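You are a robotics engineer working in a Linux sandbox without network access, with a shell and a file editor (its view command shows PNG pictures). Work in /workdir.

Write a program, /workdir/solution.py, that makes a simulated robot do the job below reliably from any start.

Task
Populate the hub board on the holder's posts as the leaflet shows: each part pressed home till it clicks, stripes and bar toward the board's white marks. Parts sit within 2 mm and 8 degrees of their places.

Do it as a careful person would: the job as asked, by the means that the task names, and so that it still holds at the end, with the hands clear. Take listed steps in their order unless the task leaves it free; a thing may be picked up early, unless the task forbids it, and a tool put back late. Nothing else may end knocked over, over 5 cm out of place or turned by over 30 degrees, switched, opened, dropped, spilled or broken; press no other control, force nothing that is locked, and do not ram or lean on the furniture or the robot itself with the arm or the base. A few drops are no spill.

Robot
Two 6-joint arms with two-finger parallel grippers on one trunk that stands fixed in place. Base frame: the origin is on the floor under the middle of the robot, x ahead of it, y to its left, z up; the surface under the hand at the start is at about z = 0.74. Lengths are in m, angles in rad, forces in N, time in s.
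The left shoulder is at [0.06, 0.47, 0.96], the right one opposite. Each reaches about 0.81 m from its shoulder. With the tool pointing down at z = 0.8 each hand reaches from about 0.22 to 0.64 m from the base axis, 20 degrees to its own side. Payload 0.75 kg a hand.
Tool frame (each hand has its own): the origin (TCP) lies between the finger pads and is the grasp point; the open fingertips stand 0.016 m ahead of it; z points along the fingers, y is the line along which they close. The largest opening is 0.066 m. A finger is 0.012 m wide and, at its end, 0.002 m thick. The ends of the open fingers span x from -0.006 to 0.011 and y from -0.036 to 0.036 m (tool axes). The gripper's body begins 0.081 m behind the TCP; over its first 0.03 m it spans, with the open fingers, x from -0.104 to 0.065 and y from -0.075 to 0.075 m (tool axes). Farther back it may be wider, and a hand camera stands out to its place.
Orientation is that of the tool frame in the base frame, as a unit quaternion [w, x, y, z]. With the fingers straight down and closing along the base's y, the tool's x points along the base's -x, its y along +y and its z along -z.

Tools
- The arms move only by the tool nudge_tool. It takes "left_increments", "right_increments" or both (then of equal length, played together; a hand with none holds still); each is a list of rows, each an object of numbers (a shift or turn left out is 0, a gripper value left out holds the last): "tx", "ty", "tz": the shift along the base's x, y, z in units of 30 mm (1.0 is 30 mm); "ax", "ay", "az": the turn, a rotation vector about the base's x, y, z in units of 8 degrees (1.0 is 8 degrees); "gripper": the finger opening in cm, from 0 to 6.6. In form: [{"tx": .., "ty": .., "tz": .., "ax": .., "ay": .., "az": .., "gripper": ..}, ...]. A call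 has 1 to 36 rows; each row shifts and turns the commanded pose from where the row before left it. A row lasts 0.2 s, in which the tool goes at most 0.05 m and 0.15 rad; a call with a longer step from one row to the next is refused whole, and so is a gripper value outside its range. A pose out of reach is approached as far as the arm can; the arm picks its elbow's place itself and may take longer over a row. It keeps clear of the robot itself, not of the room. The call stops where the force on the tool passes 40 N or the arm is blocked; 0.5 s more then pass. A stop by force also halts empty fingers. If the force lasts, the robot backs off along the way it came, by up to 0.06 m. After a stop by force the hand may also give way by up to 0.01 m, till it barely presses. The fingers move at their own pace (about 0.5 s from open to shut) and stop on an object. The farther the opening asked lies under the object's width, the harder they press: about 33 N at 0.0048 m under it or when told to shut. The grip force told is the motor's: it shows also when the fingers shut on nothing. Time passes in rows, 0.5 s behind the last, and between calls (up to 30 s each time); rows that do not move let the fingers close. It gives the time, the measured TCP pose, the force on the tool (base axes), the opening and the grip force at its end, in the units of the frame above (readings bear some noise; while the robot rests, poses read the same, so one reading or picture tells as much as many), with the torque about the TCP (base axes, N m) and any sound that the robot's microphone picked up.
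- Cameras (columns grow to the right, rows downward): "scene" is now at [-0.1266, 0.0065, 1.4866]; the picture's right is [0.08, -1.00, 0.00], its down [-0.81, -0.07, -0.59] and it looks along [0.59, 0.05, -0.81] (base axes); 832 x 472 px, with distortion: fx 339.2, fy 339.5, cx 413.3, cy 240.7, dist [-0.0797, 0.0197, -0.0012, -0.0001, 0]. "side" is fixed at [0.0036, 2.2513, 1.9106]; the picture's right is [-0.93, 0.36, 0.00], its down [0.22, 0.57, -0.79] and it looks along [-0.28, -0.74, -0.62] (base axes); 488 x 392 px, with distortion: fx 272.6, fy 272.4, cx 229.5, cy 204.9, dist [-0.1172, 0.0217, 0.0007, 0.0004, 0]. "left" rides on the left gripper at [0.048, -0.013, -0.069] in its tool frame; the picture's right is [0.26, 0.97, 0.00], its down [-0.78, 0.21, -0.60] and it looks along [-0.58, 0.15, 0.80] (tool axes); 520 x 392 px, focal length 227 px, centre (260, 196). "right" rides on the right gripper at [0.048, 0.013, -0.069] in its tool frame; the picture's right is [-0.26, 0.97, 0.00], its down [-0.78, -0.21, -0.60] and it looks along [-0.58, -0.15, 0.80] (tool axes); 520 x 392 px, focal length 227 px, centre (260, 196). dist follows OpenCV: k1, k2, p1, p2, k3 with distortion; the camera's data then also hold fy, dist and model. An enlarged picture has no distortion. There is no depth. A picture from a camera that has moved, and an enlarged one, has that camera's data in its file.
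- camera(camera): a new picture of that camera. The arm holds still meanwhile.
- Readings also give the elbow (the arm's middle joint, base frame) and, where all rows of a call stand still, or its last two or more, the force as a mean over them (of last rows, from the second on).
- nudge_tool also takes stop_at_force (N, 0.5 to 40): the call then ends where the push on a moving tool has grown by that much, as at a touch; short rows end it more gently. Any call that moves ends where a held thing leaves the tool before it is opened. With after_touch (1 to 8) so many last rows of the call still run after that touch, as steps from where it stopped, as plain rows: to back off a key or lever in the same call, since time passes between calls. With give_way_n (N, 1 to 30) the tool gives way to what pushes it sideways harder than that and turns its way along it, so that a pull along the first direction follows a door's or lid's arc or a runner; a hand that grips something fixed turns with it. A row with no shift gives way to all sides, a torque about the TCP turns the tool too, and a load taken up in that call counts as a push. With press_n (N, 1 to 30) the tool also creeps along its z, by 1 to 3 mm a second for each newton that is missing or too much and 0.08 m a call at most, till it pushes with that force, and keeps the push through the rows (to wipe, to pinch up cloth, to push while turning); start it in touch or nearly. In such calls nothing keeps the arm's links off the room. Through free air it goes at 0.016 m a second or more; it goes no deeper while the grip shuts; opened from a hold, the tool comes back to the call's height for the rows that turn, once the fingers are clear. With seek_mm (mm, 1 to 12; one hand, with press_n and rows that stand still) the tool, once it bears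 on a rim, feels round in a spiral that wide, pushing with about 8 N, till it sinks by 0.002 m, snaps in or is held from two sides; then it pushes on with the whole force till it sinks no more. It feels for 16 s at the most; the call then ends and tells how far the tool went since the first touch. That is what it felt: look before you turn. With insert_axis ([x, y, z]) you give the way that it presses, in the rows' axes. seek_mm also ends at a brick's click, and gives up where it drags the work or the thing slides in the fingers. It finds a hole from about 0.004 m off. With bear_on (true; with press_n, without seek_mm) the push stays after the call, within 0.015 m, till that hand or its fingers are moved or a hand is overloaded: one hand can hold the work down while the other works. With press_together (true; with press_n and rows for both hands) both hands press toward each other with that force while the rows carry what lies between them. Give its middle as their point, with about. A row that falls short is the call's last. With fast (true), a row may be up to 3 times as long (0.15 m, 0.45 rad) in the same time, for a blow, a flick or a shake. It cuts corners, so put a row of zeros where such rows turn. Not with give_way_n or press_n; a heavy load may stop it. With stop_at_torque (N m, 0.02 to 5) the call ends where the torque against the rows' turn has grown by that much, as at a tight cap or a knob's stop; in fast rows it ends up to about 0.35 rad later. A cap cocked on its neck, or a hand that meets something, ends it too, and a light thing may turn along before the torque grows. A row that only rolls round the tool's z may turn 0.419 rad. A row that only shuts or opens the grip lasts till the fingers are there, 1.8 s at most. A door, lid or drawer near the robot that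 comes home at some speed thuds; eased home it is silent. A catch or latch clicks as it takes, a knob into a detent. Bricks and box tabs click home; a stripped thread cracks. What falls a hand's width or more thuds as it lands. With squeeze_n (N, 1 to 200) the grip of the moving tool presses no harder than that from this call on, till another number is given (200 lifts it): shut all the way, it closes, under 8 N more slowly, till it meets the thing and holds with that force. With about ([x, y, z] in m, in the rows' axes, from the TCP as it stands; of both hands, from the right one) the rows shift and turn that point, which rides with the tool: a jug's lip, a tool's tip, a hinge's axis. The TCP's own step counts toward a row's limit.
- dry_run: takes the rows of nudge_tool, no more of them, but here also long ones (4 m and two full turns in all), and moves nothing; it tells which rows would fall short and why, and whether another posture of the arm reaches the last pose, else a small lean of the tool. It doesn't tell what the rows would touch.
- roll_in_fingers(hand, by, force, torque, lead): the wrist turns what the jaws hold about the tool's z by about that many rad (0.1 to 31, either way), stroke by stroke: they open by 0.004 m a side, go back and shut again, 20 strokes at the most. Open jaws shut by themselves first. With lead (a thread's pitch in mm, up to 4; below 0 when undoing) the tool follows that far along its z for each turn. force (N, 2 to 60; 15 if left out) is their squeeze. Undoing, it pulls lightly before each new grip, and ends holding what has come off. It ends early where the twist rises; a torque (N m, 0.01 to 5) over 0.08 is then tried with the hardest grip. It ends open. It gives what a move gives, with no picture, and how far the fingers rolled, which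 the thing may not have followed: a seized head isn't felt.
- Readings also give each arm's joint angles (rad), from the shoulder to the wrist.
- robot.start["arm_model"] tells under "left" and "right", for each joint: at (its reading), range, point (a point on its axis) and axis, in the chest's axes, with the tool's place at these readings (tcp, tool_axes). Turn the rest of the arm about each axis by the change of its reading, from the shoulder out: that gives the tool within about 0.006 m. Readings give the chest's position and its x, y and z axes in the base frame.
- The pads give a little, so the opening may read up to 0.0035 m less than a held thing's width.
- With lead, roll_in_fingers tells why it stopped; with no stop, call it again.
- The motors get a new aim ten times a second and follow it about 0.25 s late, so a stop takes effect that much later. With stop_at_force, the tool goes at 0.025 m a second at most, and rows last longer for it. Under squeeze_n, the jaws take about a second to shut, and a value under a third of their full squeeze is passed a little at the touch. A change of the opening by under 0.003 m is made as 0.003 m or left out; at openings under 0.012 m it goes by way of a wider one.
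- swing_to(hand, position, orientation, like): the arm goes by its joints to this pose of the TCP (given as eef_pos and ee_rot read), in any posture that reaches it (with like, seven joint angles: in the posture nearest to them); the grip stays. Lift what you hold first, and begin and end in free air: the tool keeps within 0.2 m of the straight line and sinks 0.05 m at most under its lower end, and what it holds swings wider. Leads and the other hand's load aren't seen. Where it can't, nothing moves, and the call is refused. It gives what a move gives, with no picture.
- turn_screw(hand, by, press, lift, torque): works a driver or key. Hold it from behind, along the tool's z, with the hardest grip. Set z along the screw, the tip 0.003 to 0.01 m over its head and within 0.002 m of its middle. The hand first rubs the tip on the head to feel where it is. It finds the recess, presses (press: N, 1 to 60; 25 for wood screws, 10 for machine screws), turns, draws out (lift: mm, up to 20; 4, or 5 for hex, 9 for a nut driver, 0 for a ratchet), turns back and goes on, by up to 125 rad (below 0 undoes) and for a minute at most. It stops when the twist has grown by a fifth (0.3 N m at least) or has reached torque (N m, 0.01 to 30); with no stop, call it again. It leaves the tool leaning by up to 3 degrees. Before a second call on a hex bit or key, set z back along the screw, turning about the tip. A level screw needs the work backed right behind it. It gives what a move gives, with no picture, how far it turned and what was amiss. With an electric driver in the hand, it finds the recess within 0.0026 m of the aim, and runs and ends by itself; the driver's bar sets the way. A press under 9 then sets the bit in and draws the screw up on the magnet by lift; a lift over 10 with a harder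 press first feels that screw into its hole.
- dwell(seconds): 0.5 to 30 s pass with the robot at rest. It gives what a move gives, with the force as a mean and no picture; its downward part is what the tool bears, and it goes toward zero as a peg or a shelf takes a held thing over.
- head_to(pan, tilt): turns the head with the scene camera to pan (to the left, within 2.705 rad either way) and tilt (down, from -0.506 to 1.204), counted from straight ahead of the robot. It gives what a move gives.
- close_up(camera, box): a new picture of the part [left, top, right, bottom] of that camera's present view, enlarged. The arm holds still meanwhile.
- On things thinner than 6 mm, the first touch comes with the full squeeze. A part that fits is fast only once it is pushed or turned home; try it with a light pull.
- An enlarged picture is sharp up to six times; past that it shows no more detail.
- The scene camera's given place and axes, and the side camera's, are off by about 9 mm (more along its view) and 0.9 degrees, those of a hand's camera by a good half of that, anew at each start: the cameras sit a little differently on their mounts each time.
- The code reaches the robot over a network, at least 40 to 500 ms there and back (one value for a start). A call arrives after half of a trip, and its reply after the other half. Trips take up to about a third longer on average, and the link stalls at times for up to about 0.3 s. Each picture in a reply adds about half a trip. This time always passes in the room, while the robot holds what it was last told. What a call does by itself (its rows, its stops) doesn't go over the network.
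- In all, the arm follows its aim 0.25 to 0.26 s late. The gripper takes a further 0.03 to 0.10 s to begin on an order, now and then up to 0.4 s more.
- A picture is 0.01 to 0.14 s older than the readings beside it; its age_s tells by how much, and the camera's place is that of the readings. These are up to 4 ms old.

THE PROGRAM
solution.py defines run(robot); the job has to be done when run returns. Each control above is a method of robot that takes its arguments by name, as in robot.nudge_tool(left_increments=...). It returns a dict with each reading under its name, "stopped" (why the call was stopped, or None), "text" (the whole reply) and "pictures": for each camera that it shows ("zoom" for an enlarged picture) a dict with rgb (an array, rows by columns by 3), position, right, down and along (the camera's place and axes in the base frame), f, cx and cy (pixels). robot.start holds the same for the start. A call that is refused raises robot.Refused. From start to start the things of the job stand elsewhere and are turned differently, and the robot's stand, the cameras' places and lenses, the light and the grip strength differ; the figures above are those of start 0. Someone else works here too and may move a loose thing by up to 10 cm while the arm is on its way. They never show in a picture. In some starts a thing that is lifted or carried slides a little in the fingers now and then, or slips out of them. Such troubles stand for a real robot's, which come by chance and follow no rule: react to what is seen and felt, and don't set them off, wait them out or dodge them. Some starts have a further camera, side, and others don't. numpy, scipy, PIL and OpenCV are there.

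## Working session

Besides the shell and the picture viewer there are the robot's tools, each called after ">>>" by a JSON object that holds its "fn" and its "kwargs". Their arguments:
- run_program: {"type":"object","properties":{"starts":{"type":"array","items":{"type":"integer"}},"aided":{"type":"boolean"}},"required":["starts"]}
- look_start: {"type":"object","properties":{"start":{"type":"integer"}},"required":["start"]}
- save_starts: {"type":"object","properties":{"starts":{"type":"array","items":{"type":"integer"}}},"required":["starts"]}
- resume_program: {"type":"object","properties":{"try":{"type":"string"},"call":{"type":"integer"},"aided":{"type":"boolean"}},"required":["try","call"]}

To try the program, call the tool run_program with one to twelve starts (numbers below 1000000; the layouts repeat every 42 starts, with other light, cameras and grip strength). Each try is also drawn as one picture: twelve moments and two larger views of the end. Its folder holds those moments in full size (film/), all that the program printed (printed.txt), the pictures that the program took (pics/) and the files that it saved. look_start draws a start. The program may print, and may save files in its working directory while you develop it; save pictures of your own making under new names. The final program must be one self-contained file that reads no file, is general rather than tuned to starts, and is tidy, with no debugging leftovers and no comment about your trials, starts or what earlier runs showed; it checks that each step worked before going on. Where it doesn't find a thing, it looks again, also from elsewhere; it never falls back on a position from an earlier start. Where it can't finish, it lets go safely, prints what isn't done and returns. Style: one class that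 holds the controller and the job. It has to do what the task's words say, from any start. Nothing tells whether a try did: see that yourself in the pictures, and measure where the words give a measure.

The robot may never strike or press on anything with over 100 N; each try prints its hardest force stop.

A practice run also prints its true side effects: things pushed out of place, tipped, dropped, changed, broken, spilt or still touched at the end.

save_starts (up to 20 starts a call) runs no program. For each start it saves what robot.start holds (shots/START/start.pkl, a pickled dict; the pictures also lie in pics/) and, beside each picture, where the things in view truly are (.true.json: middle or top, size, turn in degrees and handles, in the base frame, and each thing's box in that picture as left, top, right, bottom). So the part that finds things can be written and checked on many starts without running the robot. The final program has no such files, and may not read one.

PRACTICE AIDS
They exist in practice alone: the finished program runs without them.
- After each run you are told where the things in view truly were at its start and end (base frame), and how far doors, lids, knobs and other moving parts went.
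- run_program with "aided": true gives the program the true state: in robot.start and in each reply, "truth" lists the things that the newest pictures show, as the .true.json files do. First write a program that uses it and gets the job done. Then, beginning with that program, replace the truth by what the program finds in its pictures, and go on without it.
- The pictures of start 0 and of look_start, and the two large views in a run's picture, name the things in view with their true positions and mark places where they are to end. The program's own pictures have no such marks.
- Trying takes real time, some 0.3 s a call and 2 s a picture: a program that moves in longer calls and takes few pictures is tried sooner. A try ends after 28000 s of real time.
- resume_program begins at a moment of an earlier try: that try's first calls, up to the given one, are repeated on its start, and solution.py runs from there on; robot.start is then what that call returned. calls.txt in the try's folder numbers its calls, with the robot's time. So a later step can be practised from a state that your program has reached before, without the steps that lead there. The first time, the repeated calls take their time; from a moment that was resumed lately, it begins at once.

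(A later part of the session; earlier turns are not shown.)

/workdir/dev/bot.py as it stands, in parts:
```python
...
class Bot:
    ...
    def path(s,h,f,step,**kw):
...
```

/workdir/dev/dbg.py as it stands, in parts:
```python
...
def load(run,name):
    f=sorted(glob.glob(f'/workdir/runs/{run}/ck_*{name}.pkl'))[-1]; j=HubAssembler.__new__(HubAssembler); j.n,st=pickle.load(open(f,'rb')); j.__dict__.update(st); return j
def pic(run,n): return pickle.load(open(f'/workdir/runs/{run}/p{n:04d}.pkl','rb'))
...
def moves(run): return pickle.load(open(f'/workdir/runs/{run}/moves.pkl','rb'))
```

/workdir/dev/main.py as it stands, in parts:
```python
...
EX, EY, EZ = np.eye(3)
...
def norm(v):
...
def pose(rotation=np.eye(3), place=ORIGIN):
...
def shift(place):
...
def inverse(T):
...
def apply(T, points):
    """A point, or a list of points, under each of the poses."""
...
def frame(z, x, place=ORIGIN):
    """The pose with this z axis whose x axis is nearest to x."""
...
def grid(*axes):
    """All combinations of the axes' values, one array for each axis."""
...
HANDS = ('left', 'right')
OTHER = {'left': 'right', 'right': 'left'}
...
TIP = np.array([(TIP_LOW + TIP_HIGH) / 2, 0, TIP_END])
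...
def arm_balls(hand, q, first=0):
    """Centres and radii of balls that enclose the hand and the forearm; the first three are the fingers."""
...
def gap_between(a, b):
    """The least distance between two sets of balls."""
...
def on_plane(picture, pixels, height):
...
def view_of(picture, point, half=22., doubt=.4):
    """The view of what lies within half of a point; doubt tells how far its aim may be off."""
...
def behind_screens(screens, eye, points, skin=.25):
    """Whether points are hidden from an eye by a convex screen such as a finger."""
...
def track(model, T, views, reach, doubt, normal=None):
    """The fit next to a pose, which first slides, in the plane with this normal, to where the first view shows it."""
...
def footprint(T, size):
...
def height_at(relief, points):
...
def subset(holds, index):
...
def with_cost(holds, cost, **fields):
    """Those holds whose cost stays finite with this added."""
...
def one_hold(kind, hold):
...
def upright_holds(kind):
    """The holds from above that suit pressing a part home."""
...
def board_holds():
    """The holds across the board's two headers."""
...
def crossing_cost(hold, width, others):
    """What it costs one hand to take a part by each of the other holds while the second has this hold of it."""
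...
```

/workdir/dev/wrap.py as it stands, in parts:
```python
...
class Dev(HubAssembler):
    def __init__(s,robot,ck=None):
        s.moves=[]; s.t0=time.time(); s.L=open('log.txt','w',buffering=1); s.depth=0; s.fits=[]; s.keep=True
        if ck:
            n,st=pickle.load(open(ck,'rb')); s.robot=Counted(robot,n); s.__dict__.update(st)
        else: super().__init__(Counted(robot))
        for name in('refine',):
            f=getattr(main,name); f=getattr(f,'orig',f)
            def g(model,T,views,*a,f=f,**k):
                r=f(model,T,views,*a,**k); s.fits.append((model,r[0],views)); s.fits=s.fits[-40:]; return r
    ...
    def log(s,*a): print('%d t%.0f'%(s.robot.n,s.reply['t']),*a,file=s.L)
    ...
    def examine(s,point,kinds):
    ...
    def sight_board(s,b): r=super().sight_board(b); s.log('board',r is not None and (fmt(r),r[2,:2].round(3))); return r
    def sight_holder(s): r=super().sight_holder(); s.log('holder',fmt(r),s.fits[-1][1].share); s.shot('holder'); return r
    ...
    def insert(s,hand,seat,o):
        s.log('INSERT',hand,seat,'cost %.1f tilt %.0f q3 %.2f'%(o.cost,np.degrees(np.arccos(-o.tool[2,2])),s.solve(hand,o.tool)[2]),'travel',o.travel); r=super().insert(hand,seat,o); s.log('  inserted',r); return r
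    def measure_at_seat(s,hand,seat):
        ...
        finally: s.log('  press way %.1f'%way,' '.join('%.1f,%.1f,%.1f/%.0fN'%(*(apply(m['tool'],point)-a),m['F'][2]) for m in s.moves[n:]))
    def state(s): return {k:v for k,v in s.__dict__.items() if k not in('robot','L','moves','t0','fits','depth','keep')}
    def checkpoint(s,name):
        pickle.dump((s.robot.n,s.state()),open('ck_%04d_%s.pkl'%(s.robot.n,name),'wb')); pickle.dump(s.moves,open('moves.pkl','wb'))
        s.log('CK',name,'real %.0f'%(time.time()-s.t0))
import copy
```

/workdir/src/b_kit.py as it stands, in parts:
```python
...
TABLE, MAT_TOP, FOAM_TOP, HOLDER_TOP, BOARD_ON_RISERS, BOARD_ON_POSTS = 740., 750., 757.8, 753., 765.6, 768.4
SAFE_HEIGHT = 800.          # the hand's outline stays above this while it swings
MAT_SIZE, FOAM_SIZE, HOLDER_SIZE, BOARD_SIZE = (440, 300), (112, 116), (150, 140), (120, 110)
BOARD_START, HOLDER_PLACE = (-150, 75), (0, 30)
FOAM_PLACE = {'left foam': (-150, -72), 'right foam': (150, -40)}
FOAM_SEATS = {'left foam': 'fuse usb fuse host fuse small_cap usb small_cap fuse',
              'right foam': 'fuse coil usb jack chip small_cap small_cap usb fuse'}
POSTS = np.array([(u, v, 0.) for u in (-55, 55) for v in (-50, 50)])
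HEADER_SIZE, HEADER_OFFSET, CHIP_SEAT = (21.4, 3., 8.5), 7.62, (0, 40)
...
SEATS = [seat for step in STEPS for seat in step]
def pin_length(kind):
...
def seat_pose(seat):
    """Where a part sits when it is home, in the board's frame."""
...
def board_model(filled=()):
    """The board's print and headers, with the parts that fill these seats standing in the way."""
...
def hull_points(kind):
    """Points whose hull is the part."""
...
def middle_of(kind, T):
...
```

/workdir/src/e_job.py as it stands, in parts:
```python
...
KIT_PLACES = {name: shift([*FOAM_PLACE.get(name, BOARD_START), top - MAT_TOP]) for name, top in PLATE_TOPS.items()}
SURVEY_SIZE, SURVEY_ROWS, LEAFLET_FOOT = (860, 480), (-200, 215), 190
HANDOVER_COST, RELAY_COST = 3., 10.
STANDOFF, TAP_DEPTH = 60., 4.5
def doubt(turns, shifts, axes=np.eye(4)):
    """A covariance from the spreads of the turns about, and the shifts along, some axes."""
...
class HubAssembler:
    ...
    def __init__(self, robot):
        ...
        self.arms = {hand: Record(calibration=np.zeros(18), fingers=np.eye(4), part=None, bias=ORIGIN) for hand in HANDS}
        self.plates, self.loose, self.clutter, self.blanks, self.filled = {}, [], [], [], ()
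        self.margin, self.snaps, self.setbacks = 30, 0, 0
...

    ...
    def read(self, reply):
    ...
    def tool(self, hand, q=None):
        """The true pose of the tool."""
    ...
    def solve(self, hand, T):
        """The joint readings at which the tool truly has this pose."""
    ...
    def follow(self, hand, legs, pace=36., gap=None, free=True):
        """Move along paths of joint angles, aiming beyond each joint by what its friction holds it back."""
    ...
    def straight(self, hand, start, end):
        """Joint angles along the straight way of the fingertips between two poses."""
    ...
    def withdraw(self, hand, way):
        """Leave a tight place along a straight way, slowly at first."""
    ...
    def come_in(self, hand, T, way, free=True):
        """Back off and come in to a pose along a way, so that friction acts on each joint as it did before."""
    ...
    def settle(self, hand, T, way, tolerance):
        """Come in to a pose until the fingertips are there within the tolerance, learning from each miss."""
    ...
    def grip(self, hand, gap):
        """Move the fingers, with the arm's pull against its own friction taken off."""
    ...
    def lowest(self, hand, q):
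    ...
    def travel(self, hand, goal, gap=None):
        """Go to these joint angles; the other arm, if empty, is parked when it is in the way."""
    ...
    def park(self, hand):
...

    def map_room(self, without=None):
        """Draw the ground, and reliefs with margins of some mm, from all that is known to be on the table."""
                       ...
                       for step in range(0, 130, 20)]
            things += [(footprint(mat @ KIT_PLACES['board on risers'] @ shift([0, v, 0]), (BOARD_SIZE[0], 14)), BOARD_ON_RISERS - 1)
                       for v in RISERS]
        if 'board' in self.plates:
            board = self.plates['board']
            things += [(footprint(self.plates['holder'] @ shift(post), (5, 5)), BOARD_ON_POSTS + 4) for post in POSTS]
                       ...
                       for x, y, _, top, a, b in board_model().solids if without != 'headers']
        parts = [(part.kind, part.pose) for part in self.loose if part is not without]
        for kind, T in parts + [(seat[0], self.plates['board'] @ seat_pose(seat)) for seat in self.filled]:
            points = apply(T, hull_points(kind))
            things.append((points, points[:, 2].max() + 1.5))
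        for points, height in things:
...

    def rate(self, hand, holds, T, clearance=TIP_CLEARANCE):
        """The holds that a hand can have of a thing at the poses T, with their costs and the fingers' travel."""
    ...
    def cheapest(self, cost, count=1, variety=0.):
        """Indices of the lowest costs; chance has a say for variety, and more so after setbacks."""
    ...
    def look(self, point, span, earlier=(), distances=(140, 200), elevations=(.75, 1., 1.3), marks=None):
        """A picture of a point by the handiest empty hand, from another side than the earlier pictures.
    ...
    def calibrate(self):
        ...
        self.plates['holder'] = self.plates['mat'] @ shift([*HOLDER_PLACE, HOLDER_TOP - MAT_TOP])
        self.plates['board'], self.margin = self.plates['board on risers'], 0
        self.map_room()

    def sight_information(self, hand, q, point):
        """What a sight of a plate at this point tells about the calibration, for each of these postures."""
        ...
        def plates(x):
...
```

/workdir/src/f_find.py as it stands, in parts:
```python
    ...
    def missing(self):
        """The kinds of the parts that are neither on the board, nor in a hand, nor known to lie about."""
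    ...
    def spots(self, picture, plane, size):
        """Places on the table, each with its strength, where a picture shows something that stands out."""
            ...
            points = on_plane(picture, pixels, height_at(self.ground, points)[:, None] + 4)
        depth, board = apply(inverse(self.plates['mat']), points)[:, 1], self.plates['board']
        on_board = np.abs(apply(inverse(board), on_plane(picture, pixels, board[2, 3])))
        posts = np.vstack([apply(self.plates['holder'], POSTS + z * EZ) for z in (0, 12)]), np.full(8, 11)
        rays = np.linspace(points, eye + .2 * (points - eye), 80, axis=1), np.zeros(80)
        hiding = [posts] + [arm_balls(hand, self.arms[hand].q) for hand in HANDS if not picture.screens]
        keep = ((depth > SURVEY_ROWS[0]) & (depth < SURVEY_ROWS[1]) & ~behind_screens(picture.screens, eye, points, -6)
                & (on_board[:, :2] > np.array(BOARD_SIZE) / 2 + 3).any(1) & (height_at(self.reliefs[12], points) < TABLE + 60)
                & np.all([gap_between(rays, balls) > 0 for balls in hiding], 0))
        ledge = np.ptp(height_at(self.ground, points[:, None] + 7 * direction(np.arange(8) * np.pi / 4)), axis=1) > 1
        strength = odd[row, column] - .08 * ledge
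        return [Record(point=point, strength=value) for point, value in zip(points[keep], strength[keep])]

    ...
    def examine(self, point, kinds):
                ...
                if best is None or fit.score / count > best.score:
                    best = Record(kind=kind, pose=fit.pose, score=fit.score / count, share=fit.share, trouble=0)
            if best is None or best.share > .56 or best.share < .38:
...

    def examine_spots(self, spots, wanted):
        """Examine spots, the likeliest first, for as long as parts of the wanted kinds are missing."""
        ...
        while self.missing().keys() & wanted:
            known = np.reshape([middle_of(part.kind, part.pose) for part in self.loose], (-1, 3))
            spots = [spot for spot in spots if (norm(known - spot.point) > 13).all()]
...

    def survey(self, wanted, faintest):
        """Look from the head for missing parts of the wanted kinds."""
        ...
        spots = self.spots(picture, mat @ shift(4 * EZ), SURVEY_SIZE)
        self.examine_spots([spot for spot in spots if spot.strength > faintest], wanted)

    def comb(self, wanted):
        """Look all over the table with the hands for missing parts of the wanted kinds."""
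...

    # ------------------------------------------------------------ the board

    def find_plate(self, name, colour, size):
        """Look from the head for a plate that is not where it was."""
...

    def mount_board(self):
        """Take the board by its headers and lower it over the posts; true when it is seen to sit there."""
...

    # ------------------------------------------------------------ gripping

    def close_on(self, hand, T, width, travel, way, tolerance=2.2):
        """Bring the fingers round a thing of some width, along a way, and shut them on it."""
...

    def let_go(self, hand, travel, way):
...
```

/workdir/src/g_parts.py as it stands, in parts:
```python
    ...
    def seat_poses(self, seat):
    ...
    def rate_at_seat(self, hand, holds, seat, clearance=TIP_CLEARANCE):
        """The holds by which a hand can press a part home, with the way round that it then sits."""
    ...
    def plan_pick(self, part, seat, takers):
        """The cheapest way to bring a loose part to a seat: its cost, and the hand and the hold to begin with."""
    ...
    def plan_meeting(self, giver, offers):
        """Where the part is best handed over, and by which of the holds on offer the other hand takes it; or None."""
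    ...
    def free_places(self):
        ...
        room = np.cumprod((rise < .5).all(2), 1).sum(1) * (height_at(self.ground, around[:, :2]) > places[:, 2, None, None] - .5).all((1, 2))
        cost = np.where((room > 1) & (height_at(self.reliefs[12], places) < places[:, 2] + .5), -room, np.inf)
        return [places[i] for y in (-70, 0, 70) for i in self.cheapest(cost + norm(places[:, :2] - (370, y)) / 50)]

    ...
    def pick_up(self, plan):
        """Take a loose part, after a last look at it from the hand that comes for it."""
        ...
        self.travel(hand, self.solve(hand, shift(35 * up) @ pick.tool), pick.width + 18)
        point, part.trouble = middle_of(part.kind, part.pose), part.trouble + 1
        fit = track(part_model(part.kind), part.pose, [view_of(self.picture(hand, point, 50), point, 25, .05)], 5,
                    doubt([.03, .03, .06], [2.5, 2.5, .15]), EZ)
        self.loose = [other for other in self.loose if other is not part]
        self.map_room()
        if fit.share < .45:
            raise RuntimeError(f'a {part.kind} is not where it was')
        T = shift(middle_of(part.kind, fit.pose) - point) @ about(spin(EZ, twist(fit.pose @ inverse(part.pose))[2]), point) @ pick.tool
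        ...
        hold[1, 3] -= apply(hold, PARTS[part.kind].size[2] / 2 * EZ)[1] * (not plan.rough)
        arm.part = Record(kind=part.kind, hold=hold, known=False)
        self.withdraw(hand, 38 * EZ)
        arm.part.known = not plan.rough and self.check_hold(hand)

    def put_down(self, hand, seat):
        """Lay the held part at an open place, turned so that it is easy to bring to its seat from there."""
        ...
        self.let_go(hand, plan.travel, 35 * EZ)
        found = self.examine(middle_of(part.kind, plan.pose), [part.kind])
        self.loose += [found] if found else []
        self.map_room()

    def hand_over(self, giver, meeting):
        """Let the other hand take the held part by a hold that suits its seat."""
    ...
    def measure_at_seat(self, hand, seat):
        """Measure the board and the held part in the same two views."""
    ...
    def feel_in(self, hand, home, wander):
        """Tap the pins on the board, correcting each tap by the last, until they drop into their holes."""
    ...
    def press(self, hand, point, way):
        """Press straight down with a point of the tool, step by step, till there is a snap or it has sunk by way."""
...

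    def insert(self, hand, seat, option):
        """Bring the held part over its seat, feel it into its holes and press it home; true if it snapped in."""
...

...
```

View /workdir/runs/037_start0/film.png

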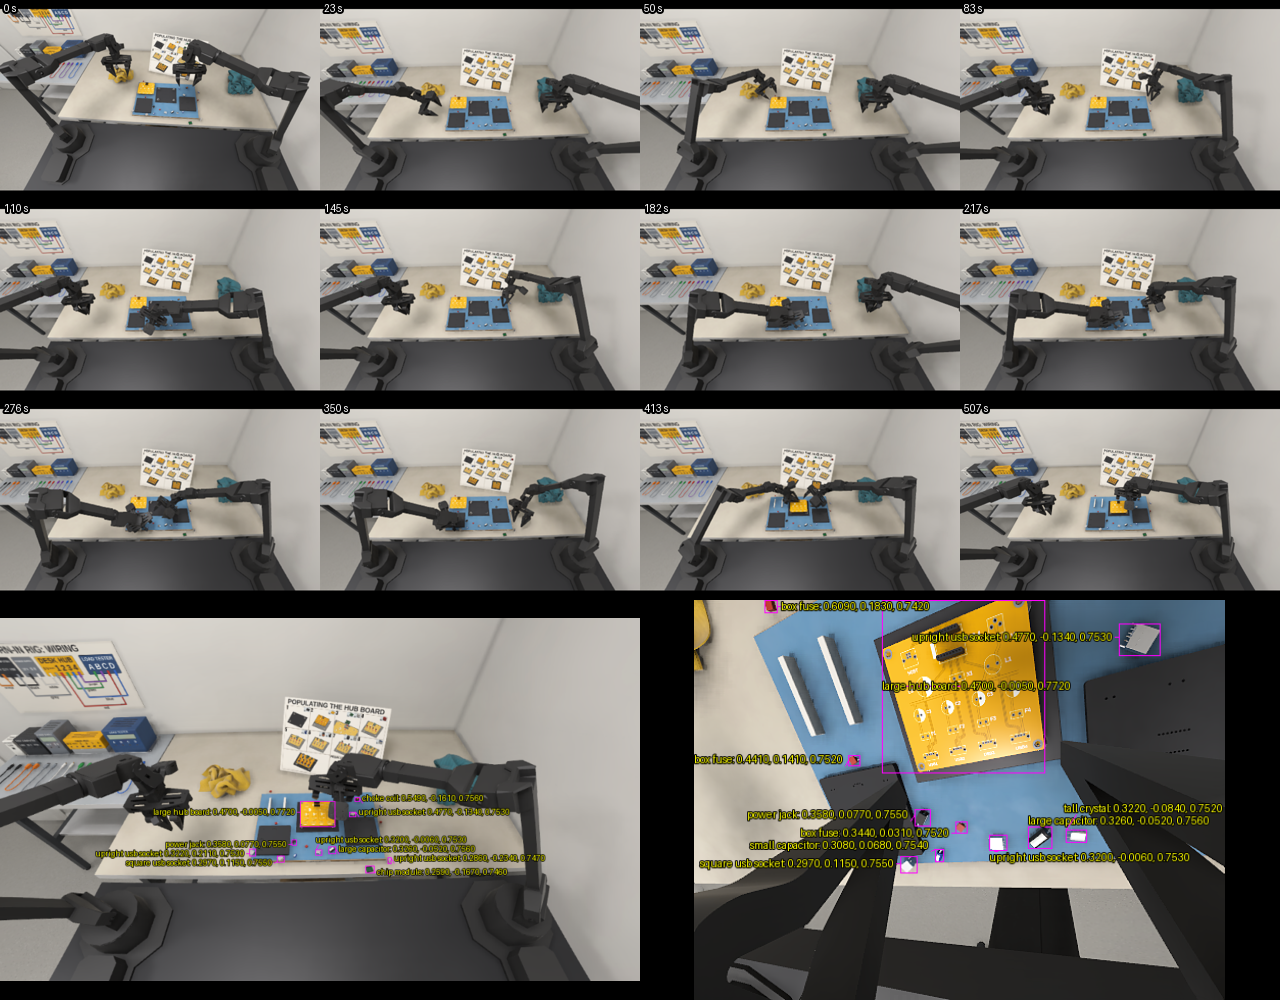

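View /workdir/tmp/m.png

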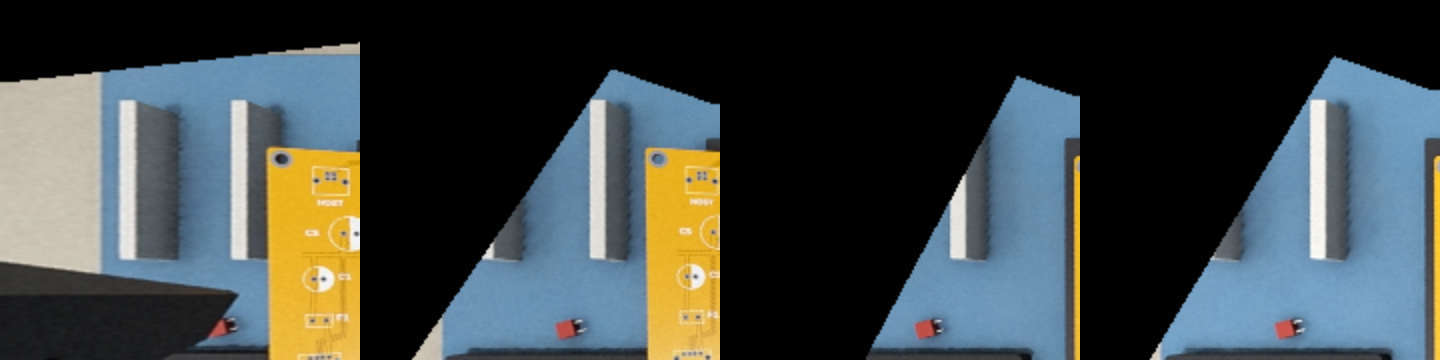

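```bash
cd /workdir; python - <<'E'
p='src/e_job.py'; s=open(p).read()
old=s[s.index("            things += [(footprint(mat @ KIT_PLACES['board on risers'] @ shift([0, v, 0])"):s.index("        if 'board' in self.plates:\n            board")]
s=s.replace(old,"            things += [(footprint(mat @ shift([*place, 0]), RISER_SIZE), BOARD_ON_RISERS - 1) for place in RISER_PLACES]\n")
s=s.replace("self.plates, self.loose, self.clutter, self.blanks, self.filled = {}, [], [], [], ()","self.plates, self.loose, self.clutter, self.blanks, self.losses, self.filled = {}, [], [], [], [], ()")
open(p,'w').write(s)
p='src/b_kit.py'; s=open(p).read()
s=s.replace("BOARD_START, HOLDER_PLACE = (-150, 75), (0, 30)\n","BOARD_START, HOLDER_PLACE = (-150, 75), (0, 30)\nRISER_SIZE, RISER_PLACES = (12, 84), ((-178, 75), (-122, 75))\n")
open(p,'w').write(s)

p='src/f_find.py'; s=open(p).read()
old=s[s.index("        depth, board = apply(inverse(self.plates['mat']), points)"):s.index("        ledge = np.ptp(")]
new='''        depth, board = apply(inverse(self.plates['mat']), points)[:, 1], self.plates['board']
        on_board = np.abs(apply(inverse(board), on_plane(picture, pixels, board[2, 3])))
        posts = np.vstack([apply(self.plates['holder'], POSTS + z * EZ) for z in (0, 12)]), np.full(8, 11)
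        rays = np.linspace(points, eye + .2 * (points - eye), 80, axis=1), np.zeros(80)
        hiding = [posts] + [arm_balls(hand, self.arms[hand].q) for hand in HANDS if not picture.screens]
        keep = ((depth > SURVEY_ROWS[0]) & (depth < SURVEY_ROWS[1]) & ~behind_screens(picture.screens, eye, points, -6)
                & ((on_board[:, :2] > np.array(BOARD_SIZE) / 2 + 3).any(1) | bool(picture.screens))
                & ((height_at(self.reliefs[12], points) < TABLE + 60) | (depth > LEAFLET_FOOT - 20))
                & np.all([gap_between(rays, balls) > 0 for balls in hiding], 0))
'''
s=s.replace(old,new).replace("strength = odd[row, column] - .08 * ledge","strength = odd[row, column] - .08 * ledge - .08 * (depth > LEAFLET_FOOT)")
s=s.replace("known = np.reshape([middle_of(part.kind, part.pose) for part in self.loose], (-1, 3))","known = np.reshape([middle_of(*part) for part in self.standing()], (-1, 3))")
old=s[s.index("    def comb(self, wanted):"):s.index("    # ------------------------------------------------------------ the board")]
new='''    def comb(self, points, wanted):
        """Look with the hands round some points of the table for missing parts of the wanted kinds."""
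        for point in points:
            if self.missing().keys() & wanted:
                place = pose(self.plates['mat'][:3, :3], np.r_[point[:2], height_at(self.ground, point) + 4])
                picture = self.look(place[:3, 3], 170, distances=(210, 250), elevations=(1., 1.3))
                self.examine_spots([spot for spot in self.spots(picture, place, (170, 170)) if spot.strength > .12], wanted)

    def search_for(self, kind):
        """Look for lost parts where they were last seen, then from the head, and all over for one that is needed now."""
        while self.losses:
            lost, point = self.losses.pop()
            self.comb([point], {lost})
            if self.missing()[lost]:
                self.survey({lost}, .12)
        if not any(part.kind == kind for part in self.loose):
            self.survey({kind}, .07)
        if not any(part.kind == kind for part in self.loose):
            v, u = grid((35, 165, -135, -50), np.arange(-330, 331, 110))
            self.comb(apply(self.plates['mat'], np.c_[u, v, 0 * u]), {kind})

'''
s=s.replace(old,new).replace(", share=fit.share, trouble=0)",", share=fit.share)")
old=s[s.index("    def mount_board(self):"):s.index("    # ------------------------------------------------------------ gripping")]
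new='''    def board_home(self):
        return self.plates['holder'] @ shift((BOARD_ON_POSTS - HOLDER_TOP) * EZ)

    def mount_board(self):
        """Take the next step toward having the board on the posts; true once it is seen to sit there."""
        if self.carrier():
            self.lower_board(self.carrier())
            return False
        board = self.sight_board(self.plates['board'])
        if board is None:
            self.find_plate('board', 'yellow', BOARD_SIZE)
            return False
        self.plates['board'] = board
        self.map_room()
        self.sight_holder()
        if norm(apply(board, POSTS) - apply(self.board_home(), POSTS)).max() > 2.6:
            self.take_board(board)
            return False
        self.plates['board'] = frame(EZ, board[:3, 0], np.r_[board[:2, 3], BOARD_ON_POSTS])
        self.map_room()
        return True

    def take_board(self, board):
        """Lift the board by its headers."""
        self.map_room('headers')
        choices = [self.rate(hand, self.rate(hand, board_holds(), self.board_home()), board) for hand in HANDS]
        self.map_room()
        hand, holds = min(zip(HANDS, choices), key=lambda choice: choice[1].cost.min(initial=np.inf))
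        if not len(holds.cost):
            raise RuntimeError('the board is out of reach')
        best, headers = subset(holds, self.cheapest(holds.cost)[0]), apply(board, np.r_[CHIP_SEAT, 0])
        self.travel(hand, self.solve(hand, shift(35 * EZ) @ best.tool), 34)
        fit = track(board_model(), board, [view_of(self.picture(hand, headers, 80), headers, 40, .02)], 5,
                    doubt([.002, .002, .02], [3, 3, .2]), EZ)
        if fit.share < .25:
            raise RuntimeError('the board is not where it was')
        self.close_on(hand, fit.pose @ inverse(best.hold), best.width, best.travel, -14 * EZ)
        self.arms[hand].part = Record(kind='board', hold=inverse(self.tool(hand)) @ fit.pose)
        self.withdraw(hand, 28 * EZ)

    def lower_board(self, hand):
        """Carry the board over the posts, line it up while the other hand watches, and let it down."""
        part, home = self.arms[hand].part, self.board_home()
        self.follow(hand, [self.straight(hand, self.tool(hand), shift(26 * EZ) @ home @ inverse(part.hold))], 15.)
        self.plates['board'] = hover = shift(12 * EZ) @ home
        self.map_room()
        for _ in range(4):
            self.settle(hand, hover @ inverse(part.hold), -10 * EZ, 1.5)
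            expected = self.tool(hand) @ part.hold
            board = self.sight_board(expected)
            if board is not None:
                part.hold = inverse(self.tool(hand)) @ board
                if norm(apply(board, POSTS) - apply(expected, POSTS))[:, None].max() < 1.6:
                    break
        self.settle(hand, shift(7.5 * EZ) @ home @ inverse(part.hold), -8 * EZ, .8)
        self.come_in(hand, shift(-1.5 * EZ) @ home @ inverse(part.hold), -9 * EZ, free=False)
        self.plates['board'] = home
        self.let_go(hand, 9, 35 * EZ)
        self.park(hand)

'''
s=s.replace(old,new).replace("[:, None].max() < 1.6",".max() < 1.6")
s=s.replace('''    def close_on(self, hand, T, width''','''    def carrier(self):
        """The hand that holds something, if any."""
        return next((hand for hand in HANDS if self.arms[hand].part is not None), None)

    def close_on(self, hand, T, width''')
open(p,'w').write(s)

p='src/e_job.py'; s=open(p).read()
old=s[s.index("        parts = [(part.kind, part.pose) for part in self.loose if part"):s.index("            points = apply(T, hull_points(kind))\n            things")]
s=s.replace(old,"        for kind, T in self.standing(without):\n")
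s=s.replace('''    def map_room(self, without=None):''','''    def standing(self, without=None):
        """The kinds and poses of the parts that lie about or sit on the board."""
        return ([(part.kind, part.pose) for part in self.loose if part is not without]
                + [(seat[0], self.plates['board'] @ seat_pose(seat)) for seat in self.filled])

    def map_room(self, without=None):''')
open(p,'w').write(s)

p='src/g_parts.py'; s=open(p).read()
s=s.replace("point, part.trouble = middle_of(part.kind, part.pose), part.trouble + 1","point = middle_of(part.kind, part.pose)")
s=s.replace('''        self.loose = [other for other in self.loose if other is not part]
        self.map_room()
''','''        self.loose = [other for other in self.loose if other is not part]
        self.losses.append((part.kind, point))
        self.map_room()
''')
s=s.replace('''        arm.part = Record(kind=part.kind, hold=hold, known=False)
''','''        arm.part = Record(kind=part.kind, hold=hold, known=False)
        self.losses.pop()
''')
s=s.replace('''        found = self.examine(middle_of(part.kind, plan.pose), [part.kind])
        self.loose += [found] if found else []
        self.map_room()
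''','''        self.find_again(part.kind, middle_of(part.kind, plan.pose))

    def find_again(self, kind, point):
        """Look how a part lies that was let go at a point."""
        self.losses.append((kind, point))
        found = self.examine(point, [kind])
        if found:
            self.losses.pop()
            self.loose.append(found)
            self.map_room()
''')
s=s.replace("(height_at(self.reliefs[12], places) < places[:, 2] + .5), -room","(height_at(self.reliefs[12], places) < np.minimum(places[:, 2], FOAM_TOP) + 1), -room")
old=s[s.index("    def insert(self, hand, seat, option):"):]
new='''    def work_in(self, hand, seat, option):
        """Bring the held part over its seat, feel it into its holes and press it."""
        arm, snaps, length = self.arms[hand], self.snaps, pin_length(seat[0])
        self.travel(hand, self.solve(hand, shift(28 * EZ) @ option.tool))
        self.settle(hand, shift((length + 3.5) * EZ) @ option.tool, -7 * EZ, 1.8)
        for attempt in range(6):
            self.measure_at_seat(hand, seat)
            home = self.seat_poses(seat)[option.way_round]
            offset = inverse(home) @ self.tool(hand) @ arm.part.hold
            tips = apply(offset, -length * EZ)
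            if tips[2] < -1.2 and norm(tips[:2]) < 1:
                return self.press(hand, arm.part.hold[:3, 3], offset[2, 3] + 1)
            if option.way_round not in self.rate_at_seat(hand, one_hold(seat[0], arm.part.hold), seat, -.3).way_round:
                break
            self.feel_in(hand, home, .08 * attempt + .01)
            if self.snaps > snaps:
                return
        raise RuntimeError(f'a {seat[0]} does not go into its holes')

    def insert(self, hand, seat, option):
        """Seat the held part and let it go; true if it snapped in."""
        snaps = self.snaps
        try:
            self.work_in(hand, seat, option)
        except RuntimeError:
            if self.snaps == snaps:
                raise
        if self.snaps > snaps:
            self.filled += (seat,)
            self.map_room()
        self.let_go(hand, option.travel, 32 * EZ)
        if seat not in self.filled:
            self.find_again(seat[0], middle_of(seat[0], self.seat_poses(seat)[0]))

    def advance(self, seat):
        """Take the next step toward filling a seat; true once it is filled."""
        if seat in self.filled:
            return True
        kind, hand = seat[0], self.carrier()
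        if hand is None:
            self.search_for(kind)
            takers = self.takers(seat)
            plans = [self.plan_pick(part, seat, takers) for part in self.loose if part.kind == kind]
            plan = min(plans, key=lambda plan: plan.cost, default=Record(cost=np.inf))
            if plan.cost == np.inf:
                raise RuntimeError(f'no {kind} is within reach')
            return self.pick_up(plan)
        part = self.arms[hand].part
        if part.known and part.kind == kind:
            options = self.rate_at_seat(hand, one_hold(kind, part.hold), seat, .2)
            takers = self.rate_at_seat(OTHER[hand], upright_holds(kind), seat)
            offers = with_cost(takers, crossing_cost(part.hold, self.arms[hand].gap + 1, takers))
            if options.cost.min(initial=np.inf) < min(offers.cost.min(initial=np.inf) + HANDOVER_COST, RELAY_COST) + 3:
                return self.insert(hand, seat, subset(options, options.cost.argmin()))
            meeting = self.plan_meeting(hand, offers)
            if meeting:
                meeting.takers = takers
                return self.hand_over(hand, meeting)
        return self.put_down(hand, seat)

    # ------------------------------------------------------------ the whole job

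    def recover(self):
        """After a setback, find out what the hands still hold, and bring them clear of each other and of the table."""
        for hand, arm in self.arms.items():
            if arm.part is not None:
                self.grip(hand, 0)
                if arm.gap < 1.5 and arm.part.kind == 'board':
                    self.plates['board'] = self.tool(hand) @ arm.part.hold
                    self.plates['board'][2, 3] = BOARD_ON_RISERS
                elif arm.gap < 1.5:
                    self.losses.append((arm.part.kind, apply(self.tool(hand), TIP)))
                arm.part = arm.part if arm.gap > 1.5 else None
        for hand in sorted(HANDS, key=lambda hand: self.arms[hand].part is not None):
            arm = self.arms[hand]
            if norm(apply(self.tool(hand), TIP) - apply(self.tool(OTHER[hand]), TIP)) < STANDOFF - 15:
                self.let_go(hand, 7, -STANDOFF * self.tool(hand)[:3, 2])
            elif self.lowest(hand, arm.q) < SAFE_HEIGHT - 25:
                self.withdraw(hand, 30 * EZ)

    def persist(self, tries, step, *arguments):
        """Repeat a step until it tells that its aim is met, recovering from what goes wrong."""
        self.setbacks, trouble = 0, None
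        for _ in range(tries):
            try:
                if trouble:
                    self.recover()
                trouble = None
                if step(*arguments):
                    return
            except (RuntimeError, self.robot.Refused) as error:
                self.setbacks, trouble = self.setbacks + 1, error
        raise RuntimeError(trouble or 'too many tries')
'''
s=s.replace(old,new)
open(p,'w').write(s)
p='src/e_job.py'; s=open(p).read()
s=s.replace('''        self.plates['board'], self.margin = self.plates['board on risers'], 0
        self.map_room()
''','''        self.plates['board'], self.margin = self.plates['board on risers'], 0
        self.map_room()
        return True
''')
open(p,'w').write(s)
p='src/f_find.py'; s=open(p).read()
s=s.replace('''if spot.strength > faintest], wanted)
''','''if spot.strength > faintest], wanted)
        return True
''')
open(p,'w').write(s)

p='dev/wrap.py'; s=open(p).read()
s=s.replace("    def state(s):","""    def persist(s,tries,step,*a):
        def f(*a):
            try: return step(*a)
            except (RuntimeError,s.robot.Refused) as e: s.log('TROUBLE',e); raise
            finally:
                if s.robot.n!=getattr(s,'lastck',-1): s.lastck=s.robot.n; s.checkpoint(step.__name__)
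        super().persist(tries,f,*a)
    def state(s):""").replace("r=super().insert(hand,seat,o); s.log('  inserted',r); return r","super().insert(hand,seat,o); s.log('  inserted',seat in s.filled,len(s.filled))")
s=s.replace("s.__dict__.update(st)","s.__dict__.update({'losses':[],**st}); s.map_room()").replace("'fits','depth','keep')","'fits','depth','keep','reliefs','ground')")
s=s.replace("s.log('CK',name,'real %.0f'%(time.time()-s.t0))","s.log('CK real %.0f'%(time.time()-s.t0))")
open(p,'w').write(s)
p='dev/dbg.py'; s=open(p).read()
s=s.replace("j.__dict__.update(st); return j","j.__dict__.update({'losses':[],**st}); j.map_room(); return j").replace("ck_*{name}.pkl","ck_*{name}*.pkl")
open(p,'w').write(s)
E
./build.sh
cat > solution.py <<'E'
import sys; sys.path.insert(0,'/workdir/dev')
from wrap import *
def run(robot):
    j=Dev(robot,'/workdir/runs/037_start0/ck_0206_board.pkl')
    try:
        p=[p for p in j.loose if p.kind=='chip'][0]; p.pose[2,3]=745.7
        for seat in SEATS[:3]: j.persist(7,j.advance,seat)
    except Exception: j.log(traceback.format_exc()); j.checkpoint('err')
E
```

```text
(no output)
```

>>> {"fn": "resume_program", "kwargs": {"try": "037_start0", "call": 206, "aided": true}}

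```text
start 0: the program ran to its end; ended at 761 s after 108 calls; force stops 0; side effects: hb chip0 is still touched; picture: runs/038_start0/film.png
truly, at the start (base frame, m): large hub board middle [0.516, 0.145, 0.769], turned -90.0 degrees; upright usb socket middle [0.322, 0.211, 0.753], turned -118.0 degrees; small capacitor middle [0.329, -0.122, 0.754], turned 101.0 degrees; square usb socket middle [0.297, 0.115, 0.755], turned -147.0 degrees; box fuse middle [0.344, 0.031, 0.752], turned -138.0 degrees; small capacitor middle [0.536, -0.104, 0.754], turned -45.0 degrees; large capacitor middle [0.326, -0.052, 0.756], turned 38.0 degrees; upright usb socket middle [0.32, -0.006, 0.753], turned 173.0 degrees; tall crystal middle [0.322, -0.084, 0.752], turned -12.0 degrees; small capacitor middle [0.308, 0.068, 0.754], turned 59.0 degrees; upright usb socket middle [0.477, -0.134, 0.753], turned -34.0 degrees; power jack middle [0.358, 0.077, 0.755], turned 143.0 degrees; chip module middle [0.259, -0.167, 0.746], turned 103.0 degrees; small capacitor middle [0.52, -0.248, 0.744], turned -148.0 degrees; box fuse middle [0.441, 0.141, 0.752], turned -164.0 degrees; choke coil middle [0.549, -0.161, 0.756], turned 37.0 degrees
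truly, at the end (base frame, m): large hub board middle [0.465, 0.001, 0.772], turned -88.0 degrees; upright usb socket middle [0.322, 0.211, 0.753], turned -118.0 degrees; small capacitor middle [0.329, -0.122, 0.754], turned 100.0 degrees; square usb socket middle [0.297, 0.115, 0.755], turned -147.0 degrees; small capacitor middle [0.536, -0.104, 0.754], turned -45.0 degrees; large capacitor middle [0.326, -0.052, 0.756], turned 38.0 degrees; upright usb socket middle [0.32, -0.006, 0.753], turned 173.0 degrees; tall crystal middle [0.322, -0.084, 0.752], turned -12.0 degrees; upright usb socket middle [0.477, -0.134, 0.753], turned -34.0 degrees; power jack middle [0.358, 0.077, 0.755], turned 117.0 degrees; chip module middle [0.506, 0.002, 0.779], turned -88.0 degrees; box fuse middle [0.44, 0.141, 0.752], turned -164.0 degrees; choke coil middle [0.549, -0.161, 0.756], turned 37.0 degrees; upright usb socket middle [0.286, -0.234, 0.747], turned -9.0 degrees; board holder middle [0.464, 0.001, 0.761], turned -88.0 degrees; hub kit board middle [0.441, -0.005, 0.752], turned -90.0 degrees
```

```bash
cd /workdir; cut -c1-250 runs/038_start0/log.txt; ls runs/038_start0/f*.jpg | xargs -n1 basename | tr '\n' ' '
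```

```text
206 t506 PICK right chip [ 258. -168.  746.] cost 10.9 own 3.0  tilt 10 hz 0.98 w 22 9.0 bite [9.35 0.42]
208 t515   last fit 0.77
212 t525   settle r 1.3 -4.5,-2.6,3.9 -1.8,-1.7,0.3 0.0,0.1,0.1
213 t527   settle r 0.9 0.1,0.2,0.4
214 t529   closed gap 20.7 for 22.0 err [ 4.61 -3.19 -0.55] [ 0.  0. -0.]
216 t531   hold r chip True views 1 share 0.65 len 218 d [ 2.17 -0.34  5.02] rot [ 0.01 -0.21  0.01] mid [ 0.35 -0.36 17.1 ] gap 20.7 bite [0. 0.]
216 t531 CK real 17
216 t531 HANDOVER from right cost 3.9 offer 3.2 at [335. -59. 804.] w 22
223 t547   hold r chip True views 2 share 0.53 len 381 d [ 3.21  0.05 -3.51] rot [0.01 0.23 0.01] mid [ 3.55 -0.31 13.59] gap 20.7 bite [0. 0.]
224 t551 TROUBLE a chip cannot be handed over as it is held
224 t551 CK real 35
226 t554 HANDOVER from right cost 5.6 offer 4.8 at [374. -12. 827.] w 19
234 t574   hold r chip True views 2 share 0.61 len 346 d [ 0.56  0.25 -0.81] rot [-0.01 -0.02 -0.01] mid [ 4.12 -0.06 12.78] gap 20.7 bite [0.86 2.38]
234 t574   last fit 0.61
238 t584   settle l 1.3 -3.2,2.2,-4.5 0.4,0.3,-1.1 -0.4,0.9,-0.5
242 t594   settle l 0.9 -0.1,0.6,-1.3 1.0,-0.1,-0.2 -0.2,0.8,-0.8 0.4,-0.0,-0.1
243 t595   closed gap 17.8 for 19.0 err [-0.   -0.17  0.19] [-0.   -0.    0.01]
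246 t600   hold l chip True views 1 share 0.61 len 142 d [-1.75  0.08  0.4 ] rot [-0.    0.02  0.01] mid [-5.71  0.09 16.22] gap 17.8 bite [0.36 2.47]
246 t600 CK real 77
246 t600 INSERT left ('chip', 0, 40) cost 10.6 tilt 49 q3 1.01 travel 9.0
250 t616   settle l 1.8 -3.4,3.1,-9.8 -0.8,-0.1,-1.8 1.0,-0.1,0.0
254 t620   hold l chip True views 2 share 0.63 len 313 d [ 0.42 -0.07 -0.45] rot [-2.35  0.02  2.08] mid [-5.29  0.01 15.77] gap 17.8 bite [2.45 1.98]
254 t620   board d [0.3  0.41 0.41] [ 0.38 -0.47 -3.09] share 0.5 | tips [-1.19 -0.71 -0.17] rot [ 0.02 -0.01 -3.13]
254 t620 TROUBLE a chip does not go into its holes
254 t620 CK real 102
258 t630 PUT left
262 t654   settle l 1.5 -1.4,4.5,-2.8 -0.6,0.7,-0.7
269 t669 examine [387. 105. 763.] ('chip', array([385.7, 106.9, 762.6]), array([0., 0., 1.])) chip:140/0.75
269 t669 CK real 157
269 t669 PICK left chip [386. 107. 763.] cost 4.2 own 1.7  tilt 40 hz -0.77 w 22 9.0 bite [14.94  0.63]
271 t678   last fit 0.81
275 t687   settle l 1.3 -2.3,3.1,-2.1 -2.0,0.9,-1.0 -1.0,0.7,-0.7
277 t692   settle l 0.9 -0.4,0.7,-0.4 -0.6,0.3,0.0
278 t694   closed gap 20.7 for 22.0 err [-1.16  2.12 -0.41] [ 0.01  0.   -0.  ]
280 t696   hold l chip True views 1 share 0.77 len 146 d [-0.67  0.   -0.09] rot [ 0.    0.01 -0.  ] mid [-1.51  0.06 16.49] gap 20.7 bite [15.01  1.21]
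280 t696 CK real 175
280 t696 INSERT left ('chip', 0, 40) cost 4.2 tilt 40 q3 0.82 travel 9.0
286 t719   settle l 1.8 -3.0,5.5,-9.9 0.5,0.7,-2.3 -0.5,0.4,-1.2
290 t726   hold l chip True views 2 share 0.75 len 274 d [ 0.12 -0.02 -0.57] rot [ 0.   -0.01  0.  ] mid [-1.38  0.04 15.93] gap 20.7 bite [18.47  1.17]
290 t726   board d [-0.42 -0.51 -0.2 ] [-0.18  1.05  2.58] share 0.56 | tips [-1.76 -1.03 -0.15] rot [0. 0. 0.]
291 t730   feel 0.2,-2.0,-1.7/4/3N
294 t732   hold l chip True views 2 share 0.73 len 275 d [ 0.01 -0.04  0.01] rot [ 0. -0.  0.] mid [-1.38  0.   15.93] gap 20.7 bite [18.48  1.19]
294 t732   board d [-0.27 -0.28 -0.06] [-1.57  0.48  1.77] share 0.56 | tips [ 2.17 -0.3  -4.46] rot [ 0.03 -0.01 -0.  ]
295 t736   feel -0.7,-0.6,-4.2/5/5N
299 t739   hold l chip True views 2 share 0.74 len 275 d [ 0.02 -0.02 -0.09] rot [-0.  0. -0.] mid [-1.36 -0.02 15.85] gap 20.7 bite [18.93  1.18]
299 t739   board d [-1.35 -0.48 -0.02] [0.95 0.31 7.33] share 0.56 | tips [ 2.13 -0.02 -4.55] rot [ 0.02 -0.01 -0.  ]
300 t743   feel -0.7,-0.9,-4.0/1/4N
303 t744   hold l chip True views 2 share 0.73 len 274 d [ 0.2   0.94 -0.22] rot [-0.    0.02  0.  ] mid [-1.16  0.93 15.62] gap 20.7 bite [20.57  1.14]
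303 t744   board d [ 0.1  -0.11  0.59] [-0.88 -3.25  5.68] share 0.49 | tips [ 2.03  0.31 -4.63] rot [ 0.04 -0.   -0.01]
304 t748   feel -0.1,-0.6,-4.4/0/3N
308 t751   hold l chip True views 2 share 0.71 len 272 d [-0.05 -0.92  0.06] rot [ 0.   -0.01 -0.  ] mid [-1.21  0.   15.68] gap 20.7 bite [20.15  1.18]
308 t751   board d [-2.52 -2.33 -0.18] [-0.04  1.21  5.04] share 0.51 | tips [ 2.02  2.05 -5.66] rot [ 0.02 -0.   -0.01]
310 t758   feel 2.7,-0.0,1.7/4/8N 0.7,1.5,-1.6/8/7N
314 t761   hold l chip True views 2 share 0.73 len 275 d [ 0.2  -0.02 -0.4 ] rot [0.   0.01 0.  ] mid [-1.   -0.02 15.28] gap 20.7 bite [22.74  1.09]
314 t761   board d [-1.5  -2.67  0.3 ] [1.09 1.11 9.3 ] share 0.51 | tips [ 0.35  2.11 -4.63] rot [ 0.04 -0.   -0.  ]
314 t761 TROUBLE a chip does not go into its holes
314 t761 CK real 281
314 t761 Traceback (most recent call last):
  File "solution.py", line 7, in run
    for seat in SEATS[:3]: j.persist(7,j.advance,seat)
                           ~~~~~~~~~^^^^^^^^^^^^^^^^^^
  File "/workdir/dev/wrap.py", line 89, in persist
    super().persist(tries,f,*a)
    ~~~~~~~~~~~~~~~^^^^^^^^^^^^
  File "/workdir/dev/main.py", line 2071, in persist
    raise RuntimeError(trouble or 'too many tries')
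RuntimeError: a chip does not go into its holes

314 t761 CK real 281
f0208_close.jpg f0216_hold.jpg f0223_hold.jpg f0234_close.jpg f0234_hold.jpg f0246_hold.jpg f0254_hold.jpg f0269_ex.jpg f0271_close.jpg f0280_hold.jpg f0290_hold.jpg f0294_hold.jpg f0299_hold.jpg f0303_hold.jpg f0308_hold.jpg f0314_hold.jpg 
```

```bash
cd /workdir; cat > tmp/a.py <<'E'
import sys; sys.path.insert(0,'/workdir/dev')
from dbg import *
M=moves('038_start0')
for m in M:
    if m['n'] in (212,213,214,215,277,278,279,289,290,291,292,293,295): print(m['n'],m['h'],apply(m['tool'],TIP),m['F'],'%.1f'%m['gap'],'dq',(m['q']-m['q0'])*1e3,'slack0',(m['aim0']-m['q0'])*1e3,len(m['aims']), m['tool'][:3,2])
E
python tmp/a.py; cd runs/038_start0; python ../../tmp/mont.py 4 352 f0208_close.jpg f0216_hold.jpg f0246_hold.jpg f0280_hold.jpg
```

```text
212 right [ 256.02 -168.99  754.06] [0.6 0.8 3.2] 31.1 dq [ 2.45  1.19 -3.71 -7.54 -6.38 16.76] slack0 [ 3.  13.   6.   3.5 -3.5 -3.5] 8 [-0.16 -0.04 -0.99]
213 right [ 256.03 -168.88  742.31] [-3.1 -5.   3.6] 31.1 dq [ -2.93  34.03  -6.18  10.06 -20.42 -15.72] slack0 [ 3.  13.   6.   3.5 -3.5 -3.5] 8 [-0.17 -0.04 -0.98]
214 right [ 252.31 -173.17  743.29] [ 4.5  7.  -0.7] 20.7 dq [  2.05 -12.86  21.75  -1.29  -6.32   3.66] slack0 [ 3.  13.  -6.   3.5 -3.5 -3.5] 1 [-0.17 -0.04 -0.98]
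215 right [ 251.15 -176.44  787.19] [ 0.6  1.6 -5. ] 20.7 dq [  -0.36 -123.08   14.57  -18.17   97.33   30.95] slack0 [ -2.05  12.86 -21.75   1.29   6.32  -3.66] 8 [-0.16 -0.04 -0.99]
277 left [385.28 103.03 766.23] [-4.2  3.9  3.9] 30.7 dq [ 0.74 -0.99 -0.2  -1.87  0.66 13.9 ] slack0 [-3.  13.  -6.   3.5 -3.5 -3.5] 9 [ 0.04 -0.64 -0.77]
278 left [383.71 103.75 765.76] [ 7.1 -5.1  0. ] 20.7 dq [ -0.47  -1.62  12.48  33.9   -1.58 -39.94] slack0 [-3.  13.  -6.   3.5 -3.5 -3.5] 1 [ 0.04 -0.64 -0.76]
279 left [379.19 105.69 803.17] [ 5.4 -4.2 -7.2] 20.7 dq [   0.22 -106.16   25.1  -123.14   28.11  138.23] slack0 [  0.47   1.62 -12.48 -33.9    1.58  39.94] 8 [ 0.04 -0.65 -0.76]
291 left [514.63  -9.24 783.38] [-2.8  2.9  3.4] 20.7 dq [  2.1   15.1  -22.03  -3.6   -1.13   6.9 ] slack0 [ -2.23  11.6  -42.16  31.58  28.05 -42.08] 9 [ 0.65  0.01 -0.76]
292 left [513.74  -8.79 780.61] [ 11.3 -17.3  -0.6] 20.7 dq [  2.92 -10.69  40.63 -34.81 -32.07  39.01] slack0 [ -4.86  26.8  -61.95  26.48  32.12 -47.11] 1 [ 0.67 -0.   -0.75]
295 left [513.51  -7.57 780.72] [-8.1 13.2  5.3] 20.7 dq [ -3.01  11.35 -35.31  36.19  35.39 -39.2 ] slack0 [ -3.17   9.91 -39.37  34.61  32.06 -37.64] 9 [ 0.65  0.01 -0.76]
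```

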